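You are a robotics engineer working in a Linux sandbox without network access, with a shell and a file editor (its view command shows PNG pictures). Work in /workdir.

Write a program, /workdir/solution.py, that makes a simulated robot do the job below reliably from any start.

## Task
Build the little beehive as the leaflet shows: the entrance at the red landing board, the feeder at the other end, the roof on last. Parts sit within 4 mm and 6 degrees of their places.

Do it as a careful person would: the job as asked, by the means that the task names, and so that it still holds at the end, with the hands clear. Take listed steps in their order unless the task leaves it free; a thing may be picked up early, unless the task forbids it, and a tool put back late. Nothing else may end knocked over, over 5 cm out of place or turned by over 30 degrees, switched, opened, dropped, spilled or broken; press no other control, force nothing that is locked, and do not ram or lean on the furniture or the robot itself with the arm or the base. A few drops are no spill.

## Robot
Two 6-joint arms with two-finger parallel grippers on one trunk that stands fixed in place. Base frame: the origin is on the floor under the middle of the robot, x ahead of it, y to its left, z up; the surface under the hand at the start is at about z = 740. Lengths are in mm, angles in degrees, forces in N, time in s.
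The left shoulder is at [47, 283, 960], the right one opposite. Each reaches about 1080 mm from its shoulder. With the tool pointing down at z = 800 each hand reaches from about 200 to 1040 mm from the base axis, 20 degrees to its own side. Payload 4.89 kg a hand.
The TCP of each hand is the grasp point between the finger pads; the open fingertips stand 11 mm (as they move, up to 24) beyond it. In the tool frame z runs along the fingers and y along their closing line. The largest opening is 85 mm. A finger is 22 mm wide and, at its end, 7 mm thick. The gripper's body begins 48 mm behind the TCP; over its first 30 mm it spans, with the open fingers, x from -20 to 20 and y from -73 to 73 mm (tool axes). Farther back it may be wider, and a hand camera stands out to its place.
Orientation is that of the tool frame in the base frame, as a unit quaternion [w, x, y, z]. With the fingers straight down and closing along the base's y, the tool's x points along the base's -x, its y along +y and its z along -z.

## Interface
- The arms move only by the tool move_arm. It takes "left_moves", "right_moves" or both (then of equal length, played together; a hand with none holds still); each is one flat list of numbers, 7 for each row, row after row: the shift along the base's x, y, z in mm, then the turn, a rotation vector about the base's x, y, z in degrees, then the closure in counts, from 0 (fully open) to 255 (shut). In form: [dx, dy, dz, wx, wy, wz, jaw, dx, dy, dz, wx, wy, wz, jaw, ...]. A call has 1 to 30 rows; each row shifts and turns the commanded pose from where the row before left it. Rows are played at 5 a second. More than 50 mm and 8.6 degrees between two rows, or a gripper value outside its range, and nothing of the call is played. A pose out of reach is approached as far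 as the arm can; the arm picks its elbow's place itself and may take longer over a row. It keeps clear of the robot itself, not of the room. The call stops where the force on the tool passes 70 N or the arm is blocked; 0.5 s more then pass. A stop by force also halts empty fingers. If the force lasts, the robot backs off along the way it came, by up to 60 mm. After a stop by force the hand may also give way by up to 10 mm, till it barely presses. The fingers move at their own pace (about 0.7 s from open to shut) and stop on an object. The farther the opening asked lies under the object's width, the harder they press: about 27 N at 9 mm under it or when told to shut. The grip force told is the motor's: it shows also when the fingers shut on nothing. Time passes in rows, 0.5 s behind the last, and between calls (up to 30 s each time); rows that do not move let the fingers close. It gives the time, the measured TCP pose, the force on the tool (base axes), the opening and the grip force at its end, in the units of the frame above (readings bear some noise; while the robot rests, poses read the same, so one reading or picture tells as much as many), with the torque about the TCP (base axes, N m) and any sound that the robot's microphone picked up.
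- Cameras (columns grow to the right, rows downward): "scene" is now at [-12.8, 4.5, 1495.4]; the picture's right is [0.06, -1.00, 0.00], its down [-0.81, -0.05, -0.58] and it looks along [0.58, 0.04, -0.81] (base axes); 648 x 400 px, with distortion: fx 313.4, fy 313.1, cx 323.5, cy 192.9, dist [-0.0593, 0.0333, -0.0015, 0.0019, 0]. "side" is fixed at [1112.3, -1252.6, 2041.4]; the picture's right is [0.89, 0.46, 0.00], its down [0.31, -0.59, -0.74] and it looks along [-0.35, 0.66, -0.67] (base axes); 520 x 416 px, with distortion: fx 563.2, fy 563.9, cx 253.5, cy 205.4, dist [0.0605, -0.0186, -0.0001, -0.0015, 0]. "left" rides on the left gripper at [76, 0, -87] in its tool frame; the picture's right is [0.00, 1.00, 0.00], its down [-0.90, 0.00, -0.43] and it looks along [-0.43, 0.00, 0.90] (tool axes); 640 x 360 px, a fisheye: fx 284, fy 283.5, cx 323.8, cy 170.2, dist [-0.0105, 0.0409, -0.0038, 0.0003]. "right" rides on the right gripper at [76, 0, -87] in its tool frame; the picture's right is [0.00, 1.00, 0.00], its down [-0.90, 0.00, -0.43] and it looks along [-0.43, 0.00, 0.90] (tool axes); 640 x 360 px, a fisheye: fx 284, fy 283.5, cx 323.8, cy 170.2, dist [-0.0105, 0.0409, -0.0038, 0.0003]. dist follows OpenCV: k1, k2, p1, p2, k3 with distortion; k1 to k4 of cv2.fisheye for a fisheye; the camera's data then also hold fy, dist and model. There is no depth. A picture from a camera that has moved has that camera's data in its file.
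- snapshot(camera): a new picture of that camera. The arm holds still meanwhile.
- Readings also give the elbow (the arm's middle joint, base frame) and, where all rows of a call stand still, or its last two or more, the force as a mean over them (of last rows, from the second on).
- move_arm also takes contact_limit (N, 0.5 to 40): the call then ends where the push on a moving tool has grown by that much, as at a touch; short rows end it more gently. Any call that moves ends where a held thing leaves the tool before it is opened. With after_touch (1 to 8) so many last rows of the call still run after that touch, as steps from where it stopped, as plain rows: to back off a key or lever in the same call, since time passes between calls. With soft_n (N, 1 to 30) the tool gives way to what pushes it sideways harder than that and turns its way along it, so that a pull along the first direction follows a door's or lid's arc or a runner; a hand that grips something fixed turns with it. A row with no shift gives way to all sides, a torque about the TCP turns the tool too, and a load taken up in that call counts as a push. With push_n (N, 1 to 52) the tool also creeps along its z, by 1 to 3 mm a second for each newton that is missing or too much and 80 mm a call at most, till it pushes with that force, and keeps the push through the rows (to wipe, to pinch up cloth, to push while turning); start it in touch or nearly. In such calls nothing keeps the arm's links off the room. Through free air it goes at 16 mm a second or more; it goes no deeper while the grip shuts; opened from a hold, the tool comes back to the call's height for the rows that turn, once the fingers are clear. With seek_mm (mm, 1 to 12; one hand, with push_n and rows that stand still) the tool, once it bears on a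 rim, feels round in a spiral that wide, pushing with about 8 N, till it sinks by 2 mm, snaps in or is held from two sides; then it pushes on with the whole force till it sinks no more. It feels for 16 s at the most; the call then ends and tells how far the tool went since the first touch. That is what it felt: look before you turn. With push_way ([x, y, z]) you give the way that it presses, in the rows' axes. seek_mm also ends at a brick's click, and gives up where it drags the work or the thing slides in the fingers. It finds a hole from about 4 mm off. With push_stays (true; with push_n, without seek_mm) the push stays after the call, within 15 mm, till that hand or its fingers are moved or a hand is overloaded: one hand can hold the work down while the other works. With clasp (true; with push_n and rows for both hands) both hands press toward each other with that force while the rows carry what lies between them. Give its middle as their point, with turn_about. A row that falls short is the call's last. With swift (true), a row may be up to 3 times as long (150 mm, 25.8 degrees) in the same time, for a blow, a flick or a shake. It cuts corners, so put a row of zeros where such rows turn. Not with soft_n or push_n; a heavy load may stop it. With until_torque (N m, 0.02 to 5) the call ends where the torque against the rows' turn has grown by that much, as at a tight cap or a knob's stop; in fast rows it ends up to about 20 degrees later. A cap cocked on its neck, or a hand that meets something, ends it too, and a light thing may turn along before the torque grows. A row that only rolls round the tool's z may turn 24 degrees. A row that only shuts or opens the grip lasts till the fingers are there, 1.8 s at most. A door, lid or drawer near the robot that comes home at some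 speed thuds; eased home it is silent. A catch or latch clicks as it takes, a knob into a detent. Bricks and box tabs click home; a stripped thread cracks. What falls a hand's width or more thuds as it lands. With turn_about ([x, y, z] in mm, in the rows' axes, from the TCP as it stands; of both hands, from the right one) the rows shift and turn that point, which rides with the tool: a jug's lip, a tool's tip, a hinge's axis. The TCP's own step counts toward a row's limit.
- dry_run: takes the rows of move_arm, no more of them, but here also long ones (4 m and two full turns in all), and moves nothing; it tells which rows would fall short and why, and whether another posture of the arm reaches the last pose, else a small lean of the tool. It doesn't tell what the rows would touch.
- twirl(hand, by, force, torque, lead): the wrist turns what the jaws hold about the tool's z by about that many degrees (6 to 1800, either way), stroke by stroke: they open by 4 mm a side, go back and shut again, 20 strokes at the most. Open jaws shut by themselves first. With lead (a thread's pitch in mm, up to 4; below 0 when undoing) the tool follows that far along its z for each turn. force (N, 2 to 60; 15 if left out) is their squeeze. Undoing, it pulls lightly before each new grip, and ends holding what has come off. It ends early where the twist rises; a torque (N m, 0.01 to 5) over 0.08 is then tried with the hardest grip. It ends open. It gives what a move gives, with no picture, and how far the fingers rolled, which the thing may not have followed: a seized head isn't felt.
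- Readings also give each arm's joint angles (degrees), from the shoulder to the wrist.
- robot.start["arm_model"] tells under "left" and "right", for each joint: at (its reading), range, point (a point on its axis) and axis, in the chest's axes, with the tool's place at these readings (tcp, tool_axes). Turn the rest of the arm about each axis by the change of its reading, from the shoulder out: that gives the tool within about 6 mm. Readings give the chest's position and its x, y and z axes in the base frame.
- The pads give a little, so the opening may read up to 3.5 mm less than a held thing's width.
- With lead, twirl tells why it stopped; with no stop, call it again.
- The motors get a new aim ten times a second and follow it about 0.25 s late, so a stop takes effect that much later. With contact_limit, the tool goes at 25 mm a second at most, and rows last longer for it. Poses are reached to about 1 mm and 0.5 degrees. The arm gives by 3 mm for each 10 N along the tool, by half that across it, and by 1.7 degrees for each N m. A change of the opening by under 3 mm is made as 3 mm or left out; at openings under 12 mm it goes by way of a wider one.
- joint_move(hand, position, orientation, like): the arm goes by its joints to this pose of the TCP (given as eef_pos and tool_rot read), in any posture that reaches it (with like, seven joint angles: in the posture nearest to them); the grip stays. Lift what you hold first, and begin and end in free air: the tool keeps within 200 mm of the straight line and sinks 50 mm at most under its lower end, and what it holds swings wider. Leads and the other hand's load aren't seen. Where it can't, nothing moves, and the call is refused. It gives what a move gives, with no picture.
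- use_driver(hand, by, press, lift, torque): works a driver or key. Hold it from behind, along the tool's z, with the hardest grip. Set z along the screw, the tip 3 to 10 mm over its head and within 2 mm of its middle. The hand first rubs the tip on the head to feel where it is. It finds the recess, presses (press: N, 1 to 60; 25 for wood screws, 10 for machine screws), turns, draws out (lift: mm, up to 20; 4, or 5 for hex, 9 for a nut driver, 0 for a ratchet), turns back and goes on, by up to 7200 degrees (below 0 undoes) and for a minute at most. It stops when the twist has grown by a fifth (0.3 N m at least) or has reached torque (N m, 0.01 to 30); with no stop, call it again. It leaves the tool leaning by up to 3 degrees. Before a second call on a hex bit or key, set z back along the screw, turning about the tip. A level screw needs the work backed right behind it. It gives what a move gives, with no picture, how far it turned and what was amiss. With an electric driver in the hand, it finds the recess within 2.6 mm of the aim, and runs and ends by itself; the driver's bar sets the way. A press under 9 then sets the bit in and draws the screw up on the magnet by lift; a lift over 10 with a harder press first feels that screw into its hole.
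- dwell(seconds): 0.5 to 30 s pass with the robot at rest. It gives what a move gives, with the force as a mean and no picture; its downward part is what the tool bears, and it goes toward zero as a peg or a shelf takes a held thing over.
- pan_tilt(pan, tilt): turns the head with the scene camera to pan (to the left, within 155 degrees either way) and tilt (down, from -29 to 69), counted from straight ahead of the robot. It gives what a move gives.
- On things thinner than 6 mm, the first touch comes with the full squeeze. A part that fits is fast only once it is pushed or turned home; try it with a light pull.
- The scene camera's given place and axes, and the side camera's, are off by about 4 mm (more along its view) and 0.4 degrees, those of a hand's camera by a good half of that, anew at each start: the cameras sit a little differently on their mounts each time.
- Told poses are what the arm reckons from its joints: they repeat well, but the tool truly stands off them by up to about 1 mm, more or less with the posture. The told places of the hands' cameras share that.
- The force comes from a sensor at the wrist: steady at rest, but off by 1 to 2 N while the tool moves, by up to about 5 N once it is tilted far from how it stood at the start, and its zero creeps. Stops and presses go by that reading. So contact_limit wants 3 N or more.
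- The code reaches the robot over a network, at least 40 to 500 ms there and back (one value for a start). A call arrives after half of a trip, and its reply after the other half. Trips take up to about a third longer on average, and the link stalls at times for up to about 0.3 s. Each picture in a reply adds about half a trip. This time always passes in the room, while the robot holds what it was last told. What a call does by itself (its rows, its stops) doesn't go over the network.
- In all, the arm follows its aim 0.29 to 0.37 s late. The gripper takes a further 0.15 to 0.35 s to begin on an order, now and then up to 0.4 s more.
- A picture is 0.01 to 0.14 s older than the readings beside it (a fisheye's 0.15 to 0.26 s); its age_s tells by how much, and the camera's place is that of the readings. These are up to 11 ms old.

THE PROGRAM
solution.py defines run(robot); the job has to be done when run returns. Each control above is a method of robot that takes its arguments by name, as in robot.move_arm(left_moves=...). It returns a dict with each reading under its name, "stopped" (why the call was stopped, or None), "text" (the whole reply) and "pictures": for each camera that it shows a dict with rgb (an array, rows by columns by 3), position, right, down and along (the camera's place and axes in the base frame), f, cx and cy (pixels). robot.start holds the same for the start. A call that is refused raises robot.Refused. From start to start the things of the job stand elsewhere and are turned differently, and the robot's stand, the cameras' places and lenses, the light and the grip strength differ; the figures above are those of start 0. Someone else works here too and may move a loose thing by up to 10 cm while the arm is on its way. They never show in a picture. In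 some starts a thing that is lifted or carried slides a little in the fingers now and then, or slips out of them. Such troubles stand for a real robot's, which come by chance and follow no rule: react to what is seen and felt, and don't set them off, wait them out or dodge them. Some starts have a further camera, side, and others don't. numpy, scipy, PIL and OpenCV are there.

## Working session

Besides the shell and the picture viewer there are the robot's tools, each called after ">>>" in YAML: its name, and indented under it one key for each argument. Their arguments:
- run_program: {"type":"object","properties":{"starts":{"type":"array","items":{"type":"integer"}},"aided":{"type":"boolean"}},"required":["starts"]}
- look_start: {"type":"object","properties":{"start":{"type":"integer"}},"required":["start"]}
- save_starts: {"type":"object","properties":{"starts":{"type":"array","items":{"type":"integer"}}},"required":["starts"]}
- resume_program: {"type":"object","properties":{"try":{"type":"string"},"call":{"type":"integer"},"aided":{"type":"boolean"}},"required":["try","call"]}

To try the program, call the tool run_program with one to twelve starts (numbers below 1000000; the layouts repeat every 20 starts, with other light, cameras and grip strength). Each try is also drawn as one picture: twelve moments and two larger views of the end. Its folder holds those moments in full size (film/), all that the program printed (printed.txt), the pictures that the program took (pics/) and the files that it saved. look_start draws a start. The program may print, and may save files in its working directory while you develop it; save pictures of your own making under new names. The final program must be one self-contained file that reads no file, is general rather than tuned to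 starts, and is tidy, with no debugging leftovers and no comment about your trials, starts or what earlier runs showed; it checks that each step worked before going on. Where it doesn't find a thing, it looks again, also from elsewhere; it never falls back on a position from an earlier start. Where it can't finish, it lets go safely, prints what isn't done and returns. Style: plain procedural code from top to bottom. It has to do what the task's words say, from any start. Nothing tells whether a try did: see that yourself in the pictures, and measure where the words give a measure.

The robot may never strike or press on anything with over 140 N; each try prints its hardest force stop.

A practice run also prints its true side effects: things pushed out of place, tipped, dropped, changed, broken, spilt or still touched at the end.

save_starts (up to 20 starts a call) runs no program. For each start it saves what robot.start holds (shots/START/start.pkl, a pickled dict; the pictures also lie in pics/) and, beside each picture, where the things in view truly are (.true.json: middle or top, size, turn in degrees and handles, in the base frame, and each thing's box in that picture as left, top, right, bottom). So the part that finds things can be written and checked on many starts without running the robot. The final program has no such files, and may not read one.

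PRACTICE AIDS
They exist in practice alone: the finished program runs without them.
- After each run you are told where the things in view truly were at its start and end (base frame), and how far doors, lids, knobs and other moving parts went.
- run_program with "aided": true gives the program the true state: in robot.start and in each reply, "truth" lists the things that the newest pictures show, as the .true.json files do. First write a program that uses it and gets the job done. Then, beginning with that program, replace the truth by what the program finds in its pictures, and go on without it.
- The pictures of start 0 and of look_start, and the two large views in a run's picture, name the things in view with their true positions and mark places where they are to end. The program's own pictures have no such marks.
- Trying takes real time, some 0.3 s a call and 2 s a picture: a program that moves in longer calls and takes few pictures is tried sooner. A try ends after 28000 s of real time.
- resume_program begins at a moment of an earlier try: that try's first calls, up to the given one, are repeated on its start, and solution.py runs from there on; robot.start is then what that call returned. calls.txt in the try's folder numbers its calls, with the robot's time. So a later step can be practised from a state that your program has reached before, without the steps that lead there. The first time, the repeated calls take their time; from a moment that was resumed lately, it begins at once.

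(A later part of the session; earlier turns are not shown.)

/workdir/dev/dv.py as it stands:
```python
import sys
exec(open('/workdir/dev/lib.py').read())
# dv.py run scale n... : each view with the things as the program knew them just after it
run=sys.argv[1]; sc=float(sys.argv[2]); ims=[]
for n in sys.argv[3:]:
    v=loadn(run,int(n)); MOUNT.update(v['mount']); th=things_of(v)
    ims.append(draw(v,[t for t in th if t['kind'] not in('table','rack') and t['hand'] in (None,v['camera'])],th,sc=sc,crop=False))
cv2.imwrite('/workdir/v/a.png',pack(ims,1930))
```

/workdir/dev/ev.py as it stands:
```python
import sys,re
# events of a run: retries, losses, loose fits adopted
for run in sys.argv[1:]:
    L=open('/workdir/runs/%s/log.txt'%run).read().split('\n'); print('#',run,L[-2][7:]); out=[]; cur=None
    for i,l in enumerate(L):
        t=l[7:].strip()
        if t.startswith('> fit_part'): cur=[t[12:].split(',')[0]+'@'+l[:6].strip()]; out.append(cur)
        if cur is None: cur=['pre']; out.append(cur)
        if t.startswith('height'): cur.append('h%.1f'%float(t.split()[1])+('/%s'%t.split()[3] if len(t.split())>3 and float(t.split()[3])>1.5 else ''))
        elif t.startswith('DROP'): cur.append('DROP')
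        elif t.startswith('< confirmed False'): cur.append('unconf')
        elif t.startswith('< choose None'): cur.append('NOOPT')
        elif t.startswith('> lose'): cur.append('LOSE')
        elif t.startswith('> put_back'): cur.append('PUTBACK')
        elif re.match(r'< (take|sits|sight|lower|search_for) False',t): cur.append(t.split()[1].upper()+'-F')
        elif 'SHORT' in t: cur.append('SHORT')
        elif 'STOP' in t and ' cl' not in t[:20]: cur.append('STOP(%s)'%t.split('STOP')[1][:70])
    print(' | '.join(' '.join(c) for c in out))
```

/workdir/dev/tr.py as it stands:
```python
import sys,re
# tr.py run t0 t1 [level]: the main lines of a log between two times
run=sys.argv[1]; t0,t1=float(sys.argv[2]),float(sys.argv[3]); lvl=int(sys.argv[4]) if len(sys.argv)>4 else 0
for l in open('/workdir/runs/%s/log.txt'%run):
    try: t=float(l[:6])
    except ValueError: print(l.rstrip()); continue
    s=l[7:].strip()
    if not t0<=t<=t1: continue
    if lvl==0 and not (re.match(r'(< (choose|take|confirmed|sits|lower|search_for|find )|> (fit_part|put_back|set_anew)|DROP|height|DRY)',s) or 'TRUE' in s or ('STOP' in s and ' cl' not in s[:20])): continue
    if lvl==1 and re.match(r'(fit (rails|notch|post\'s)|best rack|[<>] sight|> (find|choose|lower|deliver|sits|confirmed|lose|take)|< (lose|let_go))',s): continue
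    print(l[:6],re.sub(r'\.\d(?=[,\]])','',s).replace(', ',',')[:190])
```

>>> run_program:
  starts: [205,212,213,214,215,216,217,218,219]
  aided: true

```text
start 205: the program ran to its end; ended at 1045 s after 426 calls; force stops 0; side effects: none; picture: runs/030_start205/film.png
truly, at the start (base frame, mm): grooved post middle [370.0, 130.0, 810.0], turned -90.0 degrees; grooved post middle [370.0, 72.0, 810.0], turned -90.0 degrees; grooved post middle [370.0, 14.0, 810.0], turned -90.0 degrees; grooved post middle [370.0, -44.0, 810.0], turned -90.0 degrees; notched side wall middle [652.0, 318.0, 803.0], turned -90.0 degrees; notched side wall middle [610.0, 318.0, 803.0], turned -90.0 degrees; plain end wall middle [568.0, 388.0, 803.0], turned -90.0 degrees; entrance wall middle [563.0, 248.0, 803.0], turned -90.0 degrees; entrance slide middle [370.0, -86.0, 781.0], turned 0.0 degrees; syrup feeder middle [602.0, -225.0, 799.0], turned -90.0 degrees; comb frame middle [602.0, -261.0, 800.0], turned -90.0 degrees; comb frame middle [602.0, -297.0, 800.0], turned -90.0 degrees; comb frame middle [602.0, -333.0, 800.0], turned -90.0 degrees; comb frame middle [602.0, -369.0, 800.0], turned -90.0 degrees; comb frame middle [602.0, -405.0, 800.0], turned -90.0 degrees; crown board middle [406.0, -321.0, 752.0], turned -95.0 degrees
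truly, at the end (base frame, mm): grooved post middle [602.0, -108.0, 815.0], turned -90.0 degrees; grooved post middle [468.0, 128.0, 815.0], turned 90.0 degrees; grooved post middle [602.0, 128.0, 815.0], turned 1.0 degrees; grooved post middle [468.0, -108.0, 815.0], turned 179.0 degrees; notched side wall middle [468.0, 10.0, 819.0], turned 90.0 degrees; notched side wall middle [602.0, 10.0, 819.0], turned -90.0 degrees; plain end wall middle [535.0, 128.0, 819.0], turned 0.0 degrees; entrance wall middle [535.0, -112.0, 819.0], turned 0.0 degrees; entrance slide middle [535.0, -124.0, 787.0], turned 0.0 degrees; syrup feeder middle [535.0, 101.0, 827.0], turned 90.0 degrees; comb frame middle [538.0, 29.0, 828.0], turned -90.0 degrees; comb frame middle [535.0, -44.0, 828.0], turned -90.0 degrees; comb frame middle [535.0, -7.0, 828.0], turned -90.0 degrees; comb frame middle [534.0, 65.0, 828.0], turned -90.0 degrees; comb frame middle [534.0, -80.0, 828.0], turned -90.0 degrees; crown board middle [535.0, 10.0, 886.0], turned -90.0 degrees
The hive is built.

start 212: the program ran to its end; ended at 1013 s after 451 calls; force stops 0; side effects: none; picture: runs/030_start212/film.png
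truly, at the start (base frame, mm): grooved post middle [270.0, 130.0, 810.0], turned -90.0 degrees; grooved post middle [270.0, 72.0, 810.0], turned -90.0 degrees; grooved post middle [270.0, 14.0, 810.0], turned -90.0 degrees; grooved post middle [270.0, -44.0, 810.0], turned -90.0 degrees; notched side wall middle [552.0, 318.0, 803.0], turned -90.0 degrees; notched side wall middle [510.0, 318.0, 803.0], turned -90.0 degrees; plain end wall middle [468.0, 388.0, 803.0], turned -90.0 degrees; entrance wall middle [463.0, 248.0, 803.0], turned -90.0 degrees; entrance slide middle [566.0, -63.0, 747.0], turned -82.0 degrees; syrup feeder middle [502.0, -225.0, 799.0], turned -90.0 degrees; comb frame middle [502.0, -261.0, 800.0], turned -90.0 degrees; comb frame middle [502.0, -297.0, 800.0], turned -90.0 degrees; comb frame middle [502.0, -333.0, 800.0], turned -90.0 degrees; comb frame middle [502.0, -369.0, 800.0], turned -90.0 degrees; comb frame middle [502.0, -405.0, 800.0], turned -90.0 degrees; crown board middle [312.0, -391.0, 752.0], turned -97.0 degrees
truly, at the end (base frame, mm): grooved post middle [502.0, -108.0, 815.0], turned -90.0 degrees; grooved post middle [503.0, 128.0, 815.0], turned 0.0 degrees; grooved post middle [369.0, 129.0, 815.0], turned 90.0 degrees; grooved post middle [368.0, -108.0, 815.0], turned 179.0 degrees; notched side wall middle [369.0, 11.0, 819.0], turned -90.0 degrees; notched side wall middle [503.0, 11.0, 819.0], turned -90.0 degrees; plain end wall middle [436.0, 129.0, 819.0], turned 0.0 degrees; entrance wall middle [436.0, -113.0, 819.0], turned 0.0 degrees; entrance slide middle [436.0, -125.0, 787.0], turned 0.0 degrees; syrup feeder middle [436.0, 102.0, 827.0], turned 90.0 degrees; comb frame middle [435.0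, -79.0, 828.0], turned -90.0 degrees; comb frame middle [437.0, -43.0, 828.0], turned -90.0 degrees; comb frame middle [436.0, -7.0, 828.0], turned -90.0 degrees; comb frame middle [436.0, 30.0, 828.0], turned -90.0 degrees; comb frame middle [436.0, 65.0, 828.0], turned -90.0 degrees; crown board middle [436.0, 11.0, 886.0], turned -90.0 degrees
The hive is built.

start 213: the program ran to its end; ended at 1078 s after 432 calls; force stops 0; side effects: none; picture: runs/030_start213/film.png
truly, at the start (base frame, mm): grooved post middle [270.0, 230.0, 810.0], turned -90.0 degrees; grooved post middle [270.0, 172.0, 810.0], turned -90.0 degrees; grooved post middle [270.0, 114.0, 810.0], turned -90.0 degrees; grooved post middle [270.0, 56.0, 810.0], turned -90.0 degrees; notched side wall middle [552.0, 418.0, 803.0], turned -90.0 degrees; notched side wall middle [510.0, 418.0, 803.0], turned -90.0 degrees; plain end wall middle [468.0, 488.0, 803.0], turned -90.0 degrees; entrance wall middle [463.0, 348.0, 803.0], turned -90.0 degrees; entrance slide middle [270.0, 14.0, 781.0], turned 0.0 degrees; syrup feeder middle [502.0, -125.0, 799.0], turned -90.0 degrees; comb frame middle [502.0, -161.0, 800.0], turned -90.0 degrees; comb frame middle [502.0, -197.0, 800.0], turned -90.0 degrees; comb frame middle [502.0, -233.0, 800.0], turned -90.0 degrees; comb frame middle [502.0, -269.0, 800.0], turned -90.0 degrees; comb frame middle [502.0, -305.0, 800.0], turned -90.0 degrees; crown board middle [315.0, -225.0, 752.0], turned -87.0 degrees
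truly, at the end (base frame, mm): grooved post middle [502.0, -9.0, 815.0], turned -90.0 degrees; grooved post middle [368.0, 228.0, 815.0], turned 90.0 degrees; grooved post middle [368.0, -9.0, 815.0], turned 180.0 degrees; grooved post middle [502.0, 228.0, 815.0], turned -1.0 degrees; notched side wall middle [368.0, 110.0, 819.0], turned 90.0 degrees; notched side wall middle [501.0, 110.0, 819.0], turned -90.0 degrees; plain end wall middle [434.0, 228.0, 819.0], turned 0.0 degrees; entrance wall middle [434.0, -13.0, 819.0], turned 0.0 degrees; entrance slide middle [434.0, -25.0, 787.0], turned 0.0 degrees; comb frame middle [435.0, 164.0, 828.0], turned -90.0 degrees; comb frame middle [435.0, 128.0, 828.0], turned -90.0 degrees; comb frame middle [435.0, 55.0, 828.0], turned -90.0 degrees; comb frame middle [435.0, 92.0, 828.0], turned -90.0 degrees; comb frame middle [435.0, 20.0, 828.0], turned -90.0 degrees; crown board middle [434.0, 109.0, 886.0], turned -90.0 degrees; cork bung middle [434.0, 110.0, 885.0], turned -150.0 degrees
The hive is built.

start 214: the program ran to its end; ended at 1117 s after 452 calls; force stops 0; side effects: none; picture: runs/030_start214/film.png
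truly, at the start (base frame, mm): grooved post middle [470.0, 130.0, 810.0], turned -90.0 degrees; grooved post middle [470.0, 72.0, 810.0], turned -90.0 degrees; grooved post middle [470.0, 14.0, 810.0], turned -90.0 degrees; grooved post middle [470.0, -44.0, 810.0], turned -90.0 degrees; notched side wall middle [752.0, 318.0, 803.0], turned -90.0 degrees; notched side wall middle [710.0, 318.0, 803.0], turned -90.0 degrees; plain end wall middle [668.0, 388.0, 803.0], turned -90.0 degrees; entrance wall middle [663.0, 248.0, 803.0], turned -90.0 degrees; entrance slide middle [519.0, -35.0, 747.0], turned 90.0 degrees; syrup feeder middle [702.0, -225.0, 799.0], turned -90.0 degrees; comb frame middle [702.0, -261.0, 800.0], turned -90.0 degrees; comb frame middle [702.0, -297.0, 800.0], turned -90.0 degrees; comb frame middle [702.0, -333.0, 800.0], turned -90.0 degrees; comb frame middle [702.0, -369.0, 800.0], turned -90.0 degrees; comb frame middle [702.0, -405.0, 800.0], turned -90.0 degrees; crown board middle [498.0, -343.0, 752.0], turned -93.0 degrees
truly, at the end (base frame, mm): grooved post middle [702.0, -108.0, 815.0], turned -90.0 degrees; grooved post middle [568.0, 128.0, 815.0], turned 90.0 degrees; grooved post middle [702.0, 128.0, 815.0], turned 0.0 degrees; grooved post middle [568.0, -108.0, 815.0], turned -178.0 degrees; notched side wall middle [567.0, 10.0, 819.0], turned -90.0 degrees; notched side wall middle [701.0, 11.0, 819.0], turned 90.0 degrees; plain end wall middle [634.0, 127.0, 819.0], turned 0.0 degrees; entrance wall middle [635.0, -112.0, 819.0], turned 0.0 degrees; entrance slide middle [635.0, -124.0, 787.0], turned 0.0 degrees; syrup feeder middle [635.0, 101.0, 827.0], turned 90.0 degrees; comb frame middle [635.0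, -79.0, 828.0], turned -90.0 degrees; comb frame middle [635.0, -43.0, 828.0], turned -90.0 degrees; comb frame middle [635.0, -8.0, 828.0], turned -90.0 degrees; comb frame middle [634.0, 29.0, 828.0], turned -90.0 degrees; comb frame middle [635.0, 65.0, 828.0], turned -90.0 degrees; crown board middle [635.0, 11.0, 886.0], turned -90.0 degrees
The hive is built.

start 215: the program ran to its end; ended at 980 s after 429 calls; force stops 0; side effects: none; picture: runs/030_start215/film.png
truly, at the start (base frame, mm): grooved post middle [470.0, 130.0, 810.0], turned -90.0 degrees; grooved post middle [470.0, 72.0, 810.0], turned -90.0 degrees; grooved post middle [470.0, 14.0, 810.0], turned -90.0 degrees; grooved post middle [470.0, -44.0, 810.0], turned -90.0 degrees; notched side wall middle [752.0, 318.0, 803.0], turned -90.0 degrees; notched side wall middle [710.0, 318.0, 803.0], turned -90.0 degrees; plain end wall middle [668.0, 388.0, 803.0], turned -90.0 degrees; entrance wall middle [663.0, 248.0, 803.0], turned -90.0 degrees; entrance slide middle [470.0, -86.0, 781.0], turned 0.0 degrees; syrup feeder middle [702.0, -225.0, 799.0], turned -90.0 degrees; comb frame middle [702.0, -261.0, 800.0], turned -90.0 degrees; comb frame middle [702.0, -297.0, 800.0], turned -90.0 degrees; comb frame middle [702.0, -333.0, 800.0], turned -90.0 degrees; comb frame middle [702.0, -369.0, 800.0], turned -90.0 degrees; comb frame middle [702.0, -405.0, 800.0], turned -90.0 degrees; crown board middle [498.0, -363.0, 752.0], turned -92.0 degrees
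truly, at the end (base frame, mm): grooved post middle [702.0, -109.0, 815.0], turned -91.0 degrees; grooved post middle [569.0, 128.0, 815.0], turned 90.0 degrees; grooved post middle [703.0, 128.0, 815.0], turned 0.0 degrees; grooved post middle [568.0, -108.0, 815.0], turned 178.0 degrees; notched side wall middle [569.0, 10.0, 819.0], turned 90.0 degrees; notched side wall middle [703.0, 10.0, 819.0], turned -90.0 degrees; plain end wall middle [635.0, 129.0, 819.0], turned 0.0 degrees; entrance wall middle [635.0, -113.0, 819.0], turned 0.0 degrees; entrance slide middle [635.0, -125.0, 787.0], turned 0.0 degrees; syrup feeder middle [636.0, 99.0, 827.0], turned 90.0 degrees; comb frame middle [636.0, -81.0, 828.0], turned -90.0 degrees; comb frame middle [636.0, -45.0, 828.0], turned -90.0 degrees; comb frame middle [636.0, -9.0, 828.0], turned -90.0 degrees; comb frame middle [637.0, 27.0, 828.0], turned -90.0 degrees; comb frame middle [637.0, 63.0, 828.0], turned -90.0 degrees; crown board middle [635.0, 9.0, 886.0], turned -90.0 degrees
The hive is built.

start 216: the program ran to its end; ended at 969 s after 424 calls; force stops 1, the hardest at 70 N; side effects: none; picture: runs/030_start216/film.png
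truly, at the start (base frame, mm): grooved post middle [370.0, 130.0, 810.0], turned -90.0 degrees; grooved post middle [370.0, 72.0, 810.0], turned -90.0 degrees; grooved post middle [370.0, 14.0, 810.0], turned -90.0 degrees; grooved post middle [370.0, -44.0, 810.0], turned -90.0 degrees; notched side wall middle [652.0, 318.0, 803.0], turned -90.0 degrees; notched side wall middle [610.0, 318.0, 803.0], turned -90.0 degrees; plain end wall middle [568.0, 388.0, 803.0], turned -90.0 degrees; entrance wall middle [563.0, 248.0, 803.0], turned -90.0 degrees; entrance slide middle [370.0, -86.0, 781.0], turned 0.0 degrees; syrup feeder middle [602.0, -225.0, 799.0], turned -90.0 degrees; comb frame middle [602.0, -261.0, 800.0], turned -90.0 degrees; comb frame middle [602.0, -297.0, 800.0], turned -90.0 degrees; comb frame middle [602.0, -333.0, 800.0], turned -90.0 degrees; comb frame middle [602.0, -369.0, 800.0], turned -90.0 degrees; comb frame middle [602.0, -405.0, 800.0], turned -90.0 degrees; crown board middle [403.0, -330.0, 752.0], turned -94.0 degrees
truly, at the end (base frame, mm): grooved post middle [602.0, -108.0, 816.0], turned -87.0 degrees; grooved post middle [602.0, 128.0, 815.0], turned -1.0 degrees; grooved post middle [468.0, 128.0, 815.0], turned 90.0 degrees; grooved post middle [468.0, -108.0, 815.0], turned 180.0 degrees; notched side wall middle [467.0, 10.0, 819.0], turned -90.0 degrees; notched side wall middle [601.0, 10.0, 819.0], turned 90.0 degrees; plain end wall middle [534.0, 128.0, 819.0], turned 0.0 degrees; entrance wall middle [535.0, -114.0, 819.0], turned 0.0 degrees; entrance slide middle [535.0, -125.0, 787.0], turned 0.0 degrees; syrup feeder middle [535.0, 100.0, 827.0], turned 90.0 degrees; comb frame middle [535.0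, -80.0, 828.0], turned -90.0 degrees; comb frame middle [535.0, -44.0, 828.0], turned -90.0 degrees; comb frame middle [535.0, -8.0, 828.0], turned -90.0 degrees; comb frame middle [535.0, 28.0, 828.0], turned -90.0 degrees; comb frame middle [535.0, 64.0, 828.0], turned -90.0 degrees; crown board middle [536.0, 10.0, 886.0], turned -90.0 degrees
The hive is built.

start 217: the program ran to its end; ended at 1053 s after 436 calls; force stops 0; side effects: none; picture: runs/030_start217/film.png
truly, at the start (base frame, mm): grooved post middle [320.0, 30.0, 810.0], turned -90.0 degrees; grooved post middle [320.0, -28.0, 810.0], turned -90.0 degrees; grooved post middle [320.0, -86.0, 810.0], turned -90.0 degrees; grooved post middle [320.0, -144.0, 810.0], turned -90.0 degrees; notched side wall middle [602.0, 218.0, 803.0], turned -90.0 degrees; notched side wall middle [560.0, 218.0, 803.0], turned -90.0 degrees; plain end wall middle [518.0, 288.0, 803.0], turned -90.0 degrees; entrance wall middle [513.0, 148.0, 803.0], turned -90.0 degrees; entrance slide middle [320.0, -186.0, 781.0], turned 0.0 degrees; syrup feeder middle [552.0, -325.0, 799.0], turned -90.0 degrees; comb frame middle [552.0, -361.0, 800.0], turned -90.0 degrees; comb frame middle [552.0, -397.0, 800.0], turned -90.0 degrees; comb frame middle [552.0, -433.0, 800.0], turned -90.0 degrees; comb frame middle [552.0, -469.0, 800.0], turned -90.0 degrees; comb frame middle [552.0, -505.0, 800.0], turned -90.0 degrees; crown board middle [356.0, -470.0, 752.0], turned -94.0 degrees
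truly, at the end (base frame, mm): grooved post middle [418.0, -208.0, 815.0], turned -180.0 degrees; grooved post middle [418.0, 28.0, 815.0], turned 90.0 degrees; grooved post middle [552.0, 28.0, 815.0], turned 0.0 degrees; grooved post middle [552.0, -208.0, 815.0], turned -89.0 degrees; notched side wall middle [417.0, -89.0, 819.0], turned -90.0 degrees; notched side wall middle [551.0, -89.0, 819.0], turned 90.0 degrees; plain end wall middle [484.0, 28.0, 819.0], turned 0.0 degrees; entrance wall middle [485.0, -213.0, 819.0], turned 0.0 degrees; entrance slide middle [484.0, -224.0, 787.0], turned 0.0 degrees; syrup feeder middle [485.0, 2.0, 827.0], turned 90.0 degrees; comb frame middle [485.0, -35.0, 828.0], turned -90.0 degrees; comb frame middle [485.0, -71.0, 828.0], turned -90.0 degrees; comb frame middle [485.0, -143.0, 828.0], turned -90.0 degrees; comb frame middle [485.0, -107.0, 828.0], turned -90.0 degrees; comb frame middle [485.0, -179.0, 828.0], turned -90.0 degrees; crown board middle [485.0, -89.0, 886.0], turned -90.0 degrees
The hive is built.

start 218: the program ran to its end; ended at 3841 s after 814 calls; force stops 0; side effects: mh frame5 on the floor; picture: runs/030_start218/film.png
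truly, at the start (base frame, mm): grooved post middle [370.0, 80.0, 810.0], turned -90.0 degrees; grooved post middle [370.0, 22.0, 810.0], turned -90.0 degrees; grooved post middle [370.0, -36.0, 810.0], turned -90.0 degrees; grooved post middle [370.0, -94.0, 810.0], turned -90.0 degrees; notched side wall middle [652.0, 268.0, 803.0], turned -90.0 degrees; notched side wall middle [610.0, 268.0, 803.0], turned -90.0 degrees; plain end wall middle [568.0, 338.0, 803.0], turned -90.0 degrees; entrance wall middle [563.0, 198.0, 803.0], turned -90.0 degrees; entrance slide middle [370.0, -136.0, 781.0], turned 0.0 degrees; syrup feeder middle [602.0, -275.0, 799.0], turned -90.0 degrees; comb frame middle [602.0, -311.0, 800.0], turned -90.0 degrees; comb frame middle [602.0, -347.0, 800.0], turned -90.0 degrees; comb frame middle [602.0, -383.0, 800.0], turned -90.0 degrees; comb frame middle [602.0, -419.0, 800.0], turned -90.0 degrees; comb frame middle [602.0, -455.0, 800.0], turned -90.0 degrees; crown board middle [418.0, -412.0, 752.0], turned -88.0 degrees
truly, at the end (base frame, mm): grooved post middle [468.0, -158.0, 816.0], turned 180.0 degrees; grooved post middle [468.0, 78.0, 815.0], turned 90.0 degrees; grooved post middle [603.0, 78.0, 815.0], turned 0.0 degrees; grooved post middle [602.0, -159.0, 816.0], turned -90.0 degrees; notched side wall middle [468.0, -40.0, 819.0], turned -90.0 degrees; notched side wall middle [603.0, -40.0, 819.0], turned -90.0 degrees; plain end wall middle [534.0, 78.0, 819.0], turned 0.0 degrees; entrance wall middle [535.0, -163.0, 819.0], turned 0.0 degrees; entrance slide middle [535.0, -175.0, 787.0], turned 0.0 degrees; syrup feeder middle [536.0, 51.0, 827.0], turned 90.0 degrees; comb frame middle [535.0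, -129.0, 828.0], turned -90.0 degrees; comb frame middle [535.0, -21.0, 828.0], turned -90.0 degrees; comb frame middle [535.0, -57.0, 828.0], turned -90.0 degrees; comb frame middle [536.0, 15.0, 828.0], turned -90.0 degrees; comb frame middle [-446.0, -131.0, 8.0], turned -2.0 degrees; crown board middle [418.0, -412.0, 752.0], turned -88.0 degrees
solution.py:1810: UserWarning: Gimbal lock detected. Setting third angle to zero since it is not possible to uniquely determine all angles.
  if isinstance(x, (list, tuple)): return '(' + ', '.join(_short(i) for i in x[:6]) + ')'
solution.py:1820: UserWarning: Gimbal lock detected. Setting third angle to zero since it is not possible to uniquely determine all angles.
  log('<', name, _short(r), *([_short(a[name != 'sits'] if name != 'confirmed' else THINGS[-1])] if name in ('sits', 'take', 'confirmed', 'grasp') else []))
Not fitted: frame, crown board, cork, roof

start 219: the program ran to its end; ended at 2369 s after 681 calls; force stops 0; side effects: none; picture: runs/030_start219/film.png
truly, at the start (base frame, mm): grooved post middle [370.0, 130.0, 810.0], turned -90.0 degrees; grooved post middle [370.0, 72.0, 810.0], turned -90.0 degrees; grooved post middle [370.0, 14.0, 810.0], turned -90.0 degrees; grooved post middle [370.0, -44.0, 810.0], turned -90.0 degrees; notched side wall middle [652.0, 318.0, 803.0], turned -90.0 degrees; notched side wall middle [610.0, 318.0, 803.0], turned -90.0 degrees; plain end wall middle [568.0, 388.0, 803.0], turned -90.0 degrees; entrance wall middle [563.0, 248.0, 803.0], turned -90.0 degrees; entrance slide middle [370.0, -86.0, 781.0], turned 0.0 degrees; syrup feeder middle [706.0, -208.0, 787.0], turned 175.0 degrees; comb frame middle [602.0, -261.0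, 800.0], turned -90.0 degrees; comb frame middle [602.0, -297.0, 800.0], turned -90.0 degrees; comb frame middle [602.0, -333.0, 800.0], turned -90.0 degrees; comb frame middle [602.0, -369.0, 800.0], turned -90.0 degrees; comb frame middle [602.0, -405.0, 800.0], turned -90.0 degrees; crown board middle [415.0, -355.0, 752.0], turned -91.0 degrees
truly, at the end (base frame, mm): grooved post middle [602.0, -108.0, 815.0], turned -90.0 degrees; grooved post middle [602.0, 128.0, 815.0], turned 0.0 degrees; grooved post middle [468.0, 128.0, 815.0], turned 90.0 degrees; grooved post middle [468.0, -108.0, 815.0], turned 179.0 degrees; notched side wall middle [468.0, 11.0, 819.0], turned 90.0 degrees; notched side wall middle [602.0, 11.0, 819.0], turned -90.0 degrees; plain end wall middle [534.0, 129.0, 819.0], turned 0.0 degrees; entrance wall middle [535.0, -112.0, 819.0], turned 0.0 degrees; entrance slide middle [535.0, -124.0, 787.0], turned 0.0 degrees; syrup feeder middle [534.0, 102.0, 827.0], turned 90.0 degrees; comb frame middle [535.0, -79.0, 828.0], turned 90.0 degrees; comb frame middle [535.0, -43.0, 828.0], turned -90.0 degrees; comb frame middle [536.0, -7.0, 828.0], turned -90.0 degrees; comb frame middle [535.0, 30.0, 828.0], turned -90.0 degrees; comb frame middle [535.0, 66.0, 828.0], turned -90.0 degrees; crown board middle [535.0, 11.0, 886.0], turned -90.0 degrees
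solution.py:1810: UserWarning: Gimbal lock detected. Setting third angle to zero since it is not possible to uniquely determine all angles.
  if isinstance(x, (list, tuple)): return '(' + ', '.join(_short(i) for i in x[:6]) + ')'
The hive is built.
```

```bash
cd /workdir; python dev/ev.py 030 2>&1 | cut -c1-400; grep -n "STOP" runs/030_start216/log.txt | grep -v " cl" | cut -c1-400; python dev/tr.py 030_start205 0 2000 | grep -i "frame" | cut -c1-170
```

```text
Traceback (most recent call last):
  File "/workdir/dev/ev.py", line 4, in <module>
    L=open('/workdir/runs/%s/log.txt'%run).read().split('\n'); print('#',run,L[-2][7:]); out=[]; cur=None
      ~~~~^^^^^^^^^^^^^^^^^^^^^^^^^^^^^^^^
FileNotFoundError: [Errno 2] No such file or directory: '/workdir/runs/030/log.txt'
  88.2 < find (frame[601,-368,753,0,-0,179]m0.59,frame[601,-405,752,0,-0,179]m0.58,frame[601,-297,755,0,0,179]m0.57,frame[601,-332,755,0,0,179]m0.56,frame[601,-260,755,-0
 660.2 > fit_part (frame,[90,0,17,0,0,90])
 660.2 < choose (right,frame[601,-405,752,0,-0,179]m0.58,grip[0,-0,105,180,0,-0],[90,0,17,0,0,-90])
 678.1 < take True frame[0,0,106,180,0,-0]m0.75
 682.6 LOOK 72 right TRUE comb frame off [-0,-0,1] yaw 89.9 tilt 1
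 689.3 LOOK 73 right TRUE comb frame off [0,-0,1] yaw 90.4 tilt 1
 695.2 LOOK 74 right TRUE comb frame off [-0,-0,1] yaw 89.9 tilt 0
 704.0 < sits True frame[533,-79,781,0,-0,179]m0.77
 704.0 > fit_part (frame,[-54,0,17,0,0,90])
 704.0 < choose (right,frame[601,-368,753,0,-0,179]m0.59,grip[0,-0,105,180,0,-0],[-54,0,17,0,0,-90])
 721.0 < take True frame[0,0,105,180,0,-0]m0.77
 725.9 LOOK 77 right TRUE comb frame off [1,-0,0] yaw 90.2 tilt 1
 732.7 LOOK 78 right TRUE comb frame off [1,-0,0] yaw 89.8 tilt 0
 738.7 LOOK 79 right TRUE comb frame off [1,-0,0] yaw 89.8 tilt 0
 747.9 < sits True frame[534,64,781,0,-0,179]m0.75
 747.9 > fit_part (frame,[-18,0,17,0,0,90])
 747.9 < choose (right,frame[601,-260,755,-0,-0,180]m0.55,grip[0,-0,98,180,0,-0],[-18,0,17,0,0,-90])
 764.7 < take True frame[0,0,97,180,0,-0]m0.74
 769.0 LOOK 82 right TRUE comb frame off [3,-0,-1] yaw 89.8 tilt 0
 775.8 LOOK 83 right TRUE comb frame off [3,-0,-1] yaw 90.4 tilt 0
 782.6 LOOK 84 right TRUE comb frame off [3,-0,-1] yaw 89.8 tilt 0
 792.8 < sits True frame[533,28,781,0,0,179]m0.72
 792.8 > fit_part (frame,[18,0,17,0,0,90])
 792.8 < choose (right,frame[601,-332,755,0,0,179]m0.56,grip[0,-0,98,180,0,-0],[18,0,17,0,0,-90])
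 809.9 < take True frame[0,0,97,180,0,-0]m0.72
 814.4 LOOK 87 right TRUE comb frame off [0,-0,-1] yaw 90.5 tilt 0
 821.2 LOOK 88 right TRUE comb frame off [-0,-0,1] yaw 90.0 tilt 0
 828.5 LOOK 89 right TRUE comb frame off [1,-1,0] yaw 90.0 tilt 0
 839.2 < sits True frame[534,-6,781,0,-0,180]m0.77
 839.2 > fit_part (frame,[54,0,17,0,0,90])
 839.2 < choose (right,frame[601,-297,755,0,0,179]m0.57,grip[0,-0,98,180,0,-0],[54,0,17,0,0,-90])
 855.8 < take True frame[0,0,97,180,0,-0]m0.73
 859.9 LOOK 92 right TRUE comb frame off [0,-0,-1] yaw 90.2 tilt 0
 866.7 LOOK 93 right TRUE comb frame off [0,-1,1] yaw 90.3 tilt 0
 874.0 LOOK 94 right TRUE comb frame off [1,-0,1] yaw 90.4 tilt 0
 884.3 < sits True frame[534,-43,781,0,-0,179]m0.78
```

```bash
cd /workdir && python dev/ev.py $(cd runs; ls -d 030_start*) 2>&1 | cut -c1-600; python dev/tr.py 030_start205 747 793 1 | cut -c1-170
```

```text
# 030_start205  END real 1198 cpu 99
pre NOOPT NOOPT NOOPT | post@88.2 h6.1 h-0.2 | post@161.9 h5.5 h1.0 | post@215.8 h6.1 h-0.9 | post@272.6 h5.2 h-0.9 | side wall@322.6 h99.5 h-1.4 | side wall@377.5 h99.9 h-1.4 | plain wall@430.0 h100.1 h-1.9 | entrance wall@484.2 h99.7 h0.1 | slide@535.8 NOOPT NOOPT NOOPT h21.6 h1.1 | feeder@607.9 h0.5 h0.1 | frame@660.2 h5.9 h5.9 | frame@704.0 h5.9 h5.7 | frame@747.9 h1.6 h1.3 | frame@792.8 h0.1 h-0.1 | frame@839.2 h-0.0 h-0.0 | crown board@884.3 h-0.1 h-0.3 | cork@926.8 h4.6 h1.1 | roof@969.6 h20.2 h0.3
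# 030_start212  END real 1235 cpu 100
pre NOOPT NOOPT | post@125.6 h5.3 h-0.0 | post@174.5 h6.2 h0.4 | post@223.9 h6.1 h0.3 | post@272.2 h6.1 h0.5 | side wall@321.0 h10.4 h2.9 h99.5 h-0.7 | side wall@403.1 h100.3 h-0.4 | plain wall@448.2 h100.4 h-0.8 | entrance wall@498.3 h99.4 h0.4 | slide@545.3 NOOPT NOOPT NOOPT h23.1 h0.1 | feeder@611.8 h0.5 h0.3 | frame@659.2 h6.8 h4.5 | frame@698.2 h5.0 h5.8 | frame@738.2 h0.7 h-0.1 | frame@780.5 h0.1 h-0.4 | frame@822.8 h3.0 h-0.2 | crown board@865.5 h0.3 h-0.8 | cork@904.9 h2.7 h-0.9 | roof@943.5 h19.1 h0.5
# 030_start213  END real 1222 cpu 102
pre NOOPT NOOPT NOOPT | post@90.9 h5.7 h-0.2 | post@166.0 h6.2 h-0.5 | post@220.7 h6.4 h-0.3 | post@274.9 h7.1 h-0.3 | side wall@329.3 h99.5 h-1.3 | side wall@385.1 h99.5 h-1.4 | plain wall@438.6 h100.0 h-2.1 | entrance wall@493.8 h100.4 h0.6 | slide@545.6 NOOPT NOOPT NOOPT h22.6 h0.3 | feeder@595.2 h0.4 h0.4 | frame@653.1 h4.6 h5.7 | frame@719.2 h5.9 h4.7 | frame@763.0 h0.2 h0.2 | frame@809.5 h0.1 h0.0 | frame@856.6 h0.1 h0.1 | crown board@903.4 h0.7 h-0.6 | cork@948.8 h2.2 h-0.6 | roof@994.5 h20.0 h0.3
# 030_start214  END real 1320 cpu 102
pre NOOPT NOOPT | post@135.9 h6.0 h-0.6 | post@188.4 h6.8 h-0.4 | post@241.9 h6.8 h-0.5 | post@295.2 h5.6 h-0.3 | side wall@345.6 h9.9 h2.2 h100.1 h-1.1 | side wall@434.3 h100.5 h2.5 h2.4 h2.4 | plain wall@492.6 h99.9 h-1.4 | entrance wall@543.3 h100.2 h0.2 | slide@594.9 NOOPT NOOPT NOOPT h21.6 h1.7 | feeder@667.3 h0.4 h0.4 | frame@719.6 h4.8 h5.7 | frame@766.9 h5.6 h5.7 | frame@811.1 h0.3 h-0.0 | frame@857.3 h0.3 h0.2 | frame@904.3 h0.1 h0.1 | crown board@949.9 h0.1 h-0.4 | cork@992.9 h2.1 h0.6 | roof@1036.0 h20.3 h0.5
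# 030_start215  END real 1150 cpu 100
pre NOOPT NOOPT NOOPT | post@80.5 h12.8 h7.0 h-0.7 | post@159.6 h5.8 h0.2 | post@210.4 h5.9 h-0.5 | post@260.0 h6.3 h0.1 | side wall@306.7 h99.8 h-1.2 | side wall@358.0 h101.1 h-1.1 | plain wall@404.1 h99.6 h-0.9 | entrance wall@455.5 h99.7 h0.2 | slide@503.8 NOOPT NOOPT NOOPT h22.2 h0.6 | feeder@571.4 h0.3 h0.2 | frame@619.2 h5.5 h5.5 | frame@661.1 h5.4 h5.2 | frame@701.2 h0.9 h0.4 | frame@743.8 h0.7 h0.6 | frame@786.4 h0.5 h0.5 | crown board@827.9 h0.1 h-0.0 | cork@868.0 h2.4 h-0.1 | roof@908.0 h19.8 h0.5
# 030_start216  END real 1136 cpu 98
pre NOOPT NOOPT NOOPT | post@81.2 h6.1 h-0.4 | post@151.1 h7.0 h-0.1 | post@202.1 h6.3 h-0.4 | post@252.1 h5.5 h-0.1 | side wall@299.1 h100.4 h-0.5 | side wall@349.6 h99.6 h0.1 | plain wall@400.1 h99.6 h-0.8 | entrance wall@448.1 h100.1 h0.4 | slide@497.0 NOOPT NOOPT NOOPT h21.1 h0.9 | feeder@564.8 h0.6 h0.8 | frame@614.0 h5.1 h5.1 | frame@653.2 h5.9 h6.0 | frame@693.9 h-0.3 h-0.7 | frame@737.0 h-0.3 h-0.5 | frame@779.5 h0.1 h-0.4 | crown board@822.2 h1.1 h-0.8 | cork@862.0 h1.9 h-0.1 | roof@903.5 h20.3 h0.0
# 030_start217  END real 1178 cpu 100
pre NOOPT NOOPT NOOPT | post@84.1 h6.2 h-0.1 | post@169.6 h5.7 h-0.1 | post@217.9 h5.1 h-0.2 | post@270.1 h5.8 h-0.2 | side wall@319.4 h99.5 h-0.9 | side wall@393.2 h100.1 h-0.6 | plain wall@445.8 h100.1 h-1.2 | entrance wall@496.2 h100.2 h0.6 | slide@546.8 NOOPT NOOPT NOOPT h22.6 h0.9 | feeder@618.4 h0.4 h0.4 | frame@669.2 h5.2 h5.2 | frame@715.0 h5.3 h5.1 | frame@756.1 h0.2 h-0.5 | frame@801.1 h0.3 h-0.3 | frame@846.6 h-0.1 h-0.6 | crown board@891.6 h0.4 h-0.9 | cork@933.6 h2.6 h0.1 | roof@977.0 h20.1 h0.7
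# 030_start218  END real 5154 cpu 2559
pre NOOPT NOOPT NOOPT | post@97.7 h6.9 h-0.0 | post@192.4 STOP( row 5 (right hand): the held thing left the tool; the commanded pose ) LOWER-F LOSE NOOPT h7.1 h-0.4 | post@477.2 h6.4 h-0.2 | post@534.6 h5.8 h-0.4 | side wall@588.7 h100.4 h-1.0 | side wall@642.5 h100.1 h-1.2 | plain wall@697.8 h99.8 h-1.4 | entrance wall@755.7 h100.0 h-0.2 | slide@811.9 NOOPT NOOPT NOOPT h22.1 h0.9 | feeder@891.2 h0.8 h-0.1 | frame@948.7 h6.7 h4.2 | frame@1001.0 STOP( row 12 (right hand): the held thing left the tool; the commanded pose) LOWER-F LOSE unconf unconf unconf LOSE unconf unconf unconf TAKE-F LOSE un
# 030_start219  END real 2908 cpu 976
pre NOOPT NOOPT NOOPT | post@93.2 h6.0 h-0.3 | post@168.2 h5.7 h0.0 | post@224.5 h6.0 h-0.6 | post@279.8 h6.4 h-0.3 | side wall@330.1 h100.9 h-1.0 | side wall@387.5 h100.4 h-0.9 | plain wall@441.7 h99.7 h-1.7 | entrance wall@497.8 h99.5 h0.4 | slide@551.5 NOOPT NOOPT NOOPT h32.3 h31.6 h21.5 h0.1 | feeder@647.1 h0.6 h0.1 | frame@696.6 STOP( row 12 (right hand): the held thing left the tool; the commanded pose) LOWER-F LOSE LOSE unconf unconf TAKE-F LOSE unconf TAKE-F LOSE unconf unconf unconf TAKE-F LOSE unconf TAKE-F NOOPT h5.2 h5.2 | frame@1894.8 h5.3 h5.3 | frame@1965.8 h-0.4 h-0.7 | frame@2
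 747.9 . 297 r 4  [533,64,937] err [0,0,0] [-0,0,-0] F [-0,-0,-0] [0,-0.11,-0.02] w 85.3 0.0
 747.9 LOOK 80 right
 747.9 best floor  1 d [0,0,-0,-0,-0,0] sup 0.54
 747.9 best floor  1 d [0,0,-0,-0,-0,0] sup 0.54
 747.9 best frame  1 d [-0,0,0,0,-0,-0] sup 0.75
 747.9 best frame  6 d [-0,0,4,0,0,0] sup 0.73
 747.9 < sits True frame[534,64,781,0,-0,179]m0.75
 747.9 < deliver True
 747.9 < fit_part True
 747.9 > fit_part (frame,[-18,0,17,0,0,90])
 747.9 < choose (right,frame[601,-260,755,-0,-0,180]m0.55,grip[0,-0,98,180,0,-0],[-18,0,17,0,0,-90])
 747.9 > measure_hive (right)
 747.9 < measure_hive None
 752.9 . 300 r 14  [600,-261,898] err [-0,-0,-0] [-0,-0,0] F [-0,0,0] [-0.04,-0.12,0.01] w 85.3 0.0
 752.9 > grasp (right,frame[601,-260,755,-0,-0,180]m0.55,grip[0,-0,98,180,0,-0])
 752.9 LOOK 81 right
 752.9 fit frame  d [2.56,-0.52,0.07,0,0.02,-0.08] sup 0.74 n 70 [598,-260,755,-0,-0,179]
 756.0 . 302 r 4  [600,-261,898] err [-0,0,0] [0,0,0] F [-0,0,0] [-0.02,-0.12,0.01] w 22.3 0.0
 757.7 . 303 r 4  [599,-259,875] err [0,0,-0] [-0,-0,-0] F [-0,0,0] [-0.05,-0.05,0.02] w 22.3 0.0
 760.5 . 304 r 10 cl6 [599,-260,853] err [0,-0,-0] [0,0,-0] F [-1,-0,0] [0.04,-0.18,0] w 22.3 0.0
 762.6 . 305 r 4  [599,-260,853] err [0,-0,0] [-0,-0,-0] F [-1,-0,2] [0.01,-0.02,0] w 15.9 26.0
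 762.6 < grasp True frame[0,0,97,180,0,-0]m0.74
 764.7 . 306 r 6  [599,-260,878] err [0,0,-0] [0,0,0] F [-1,-0,-1] [0.01,-0.16,0] w 15.9 26.0
 764.7 < take True frame[0,0,97,180,0,-0]m0.74
 769.0 . 307 r 17  [534,28,1010] err [-0,-0,0] [0,0,0] F [-0,-0,-0] [0.06,-0,0] w 15.9 26.0
 769.0 LOOK 82 right TRUE comb frame off [3,-0,-1] yaw 89.8 tilt 0
 769.0 best frame right 1 d [-0,0,-0,-0,0,-0] sup 0.62
 769.0 best frame right 5 d [-0,0,-1,-0,-0,-0] sup 0.68
 769.0 best frame right 4 d [2,0,-2,-0,0,-0] sup 0.69
 769.0 best floor  1 d [0,-0,-0,-0,-0,0] sup 0.57
 769.0 best floor  1 d [0,-0,-0,-0,-0,0] sup 0.57
 775.8 . 309 r 16 cl8 [534,28,900] err [-0,0,0] [0,0,-0] F [-0,0,0] [-0.02,-0.11,-0.02] w 15.9 26.0
 775.8 LOOK 83 right TRUE comb frame off [3,-0,-1] yaw 90.4 tilt 0
 775.8 best frame right 1 d [0,0,-0,-0,-0,0] sup 0.69
 775.8 best frame right 5 d [0,0,-0,0,-0,-0] sup 0.72
 775.8 best frame right 4 d [3,0,-2,-0,0,-0] sup 0.71
 775.8 best floor  1 d [-0,0,0,0,-0,0] sup 0.57
 775.8 best floor  1 d [-0,0,0,0,-0,0] sup 0.57
 779.1 . 311 r 6 cl8 [534,28,893] err [-0,-0,-0] [-0,-0,-0] F [-0,0,0] [-0.05,-0.08,0] w 15.9 26.0
 782.6 . 312 r 13 cl8 [534,28,881] err [-0,-0,1] [0,0,0] F [-1,-1,5] [0.08,-0.03,0.05] w 15.9 26.0
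 782.6 LOOK 84 right TRUE comb frame off [3,-0,-1] yaw 89.8 tilt 0
 782.6 best frame right 1 d [-0,-0,-0,-0,-0,-0] sup 0.74
 782.6 best frame right 5 d [-0,-0,-0,0,-0,-0] sup 0.74
 782.6 best frame right 4 d [2,-0,-1,-0,0,-0] sup 0.74
 782.6 best floor  1 d [-0,0,0,-0,-0,-0] sup 0.54
 782.6 best floor  1 d [-0,0,0,-0,-0,-0] sup 0.54
 782.6 height 1.59 lean 0.2
 786.0 . 314 r 6 cl10 [535,28,881] err [0,0,4] [0,-0,0] F [-1,0,0] [0.04,-0.17,-0.01] w 15.9 26.0 STOP row 6 (right hand):  row's lin
 786.0 height 1.29 lean 0.2
 786.0 < lower True
 786.0 > let_go (frame[0,0,98,-180,-0,0]m0.74)
 788.1 . 315 r 4  [535,28,881] err [-0,-0,0] [0,0,-0] F [-1,-0,0] [0.03,-0.18,0] w 20.9 0.0
 790.4 . 316 r 7  [535,28,926] err [-0,-0,0] [0,0,0] F [-0,-0,-0] [0.03,-0.13,-0.02] w 20.9 0.0
 792.8 . 317 r 4  [535,28,926] err [-0,0,-0] [0,-0,0] F [-1,-0,-0] [0.03,-0.13,-0.02] w 85.3 0.0
 792.8 LOOK 85 right
 792.8 best floor  1 d [0,-0,-0,0,0,0] sup 0.51
 792.8 best floor  1 d [0,-0,-0,0,0,0] sup 0.51
 792.8 best frame  1 d [0,0,0,-0,0,-0] sup 0.72
 792.8 best frame  6 d [0,0,2,-0,-0,0] sup 0.77
 792.8 < sits True frame[533,28,781,0,0,179]m0.72
 792.8 < deliver True
 792.8 < fit_part True
 792.8 > fit_part (frame,[18,0,17,0,0,90])
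 792.8 < choose (right,frame[601,-332,755,0,0,179]m0.56,grip[0,-0,98,180,0,-0],[18,0,17,0,0,-90])
 792.8 > measure_hive (right)
 792.8 < measure_hive None
```

```bash
cd /workdir && python dev/dv.py 030_start205 1.5 81 82 84 85
```

```text
(no output)
```

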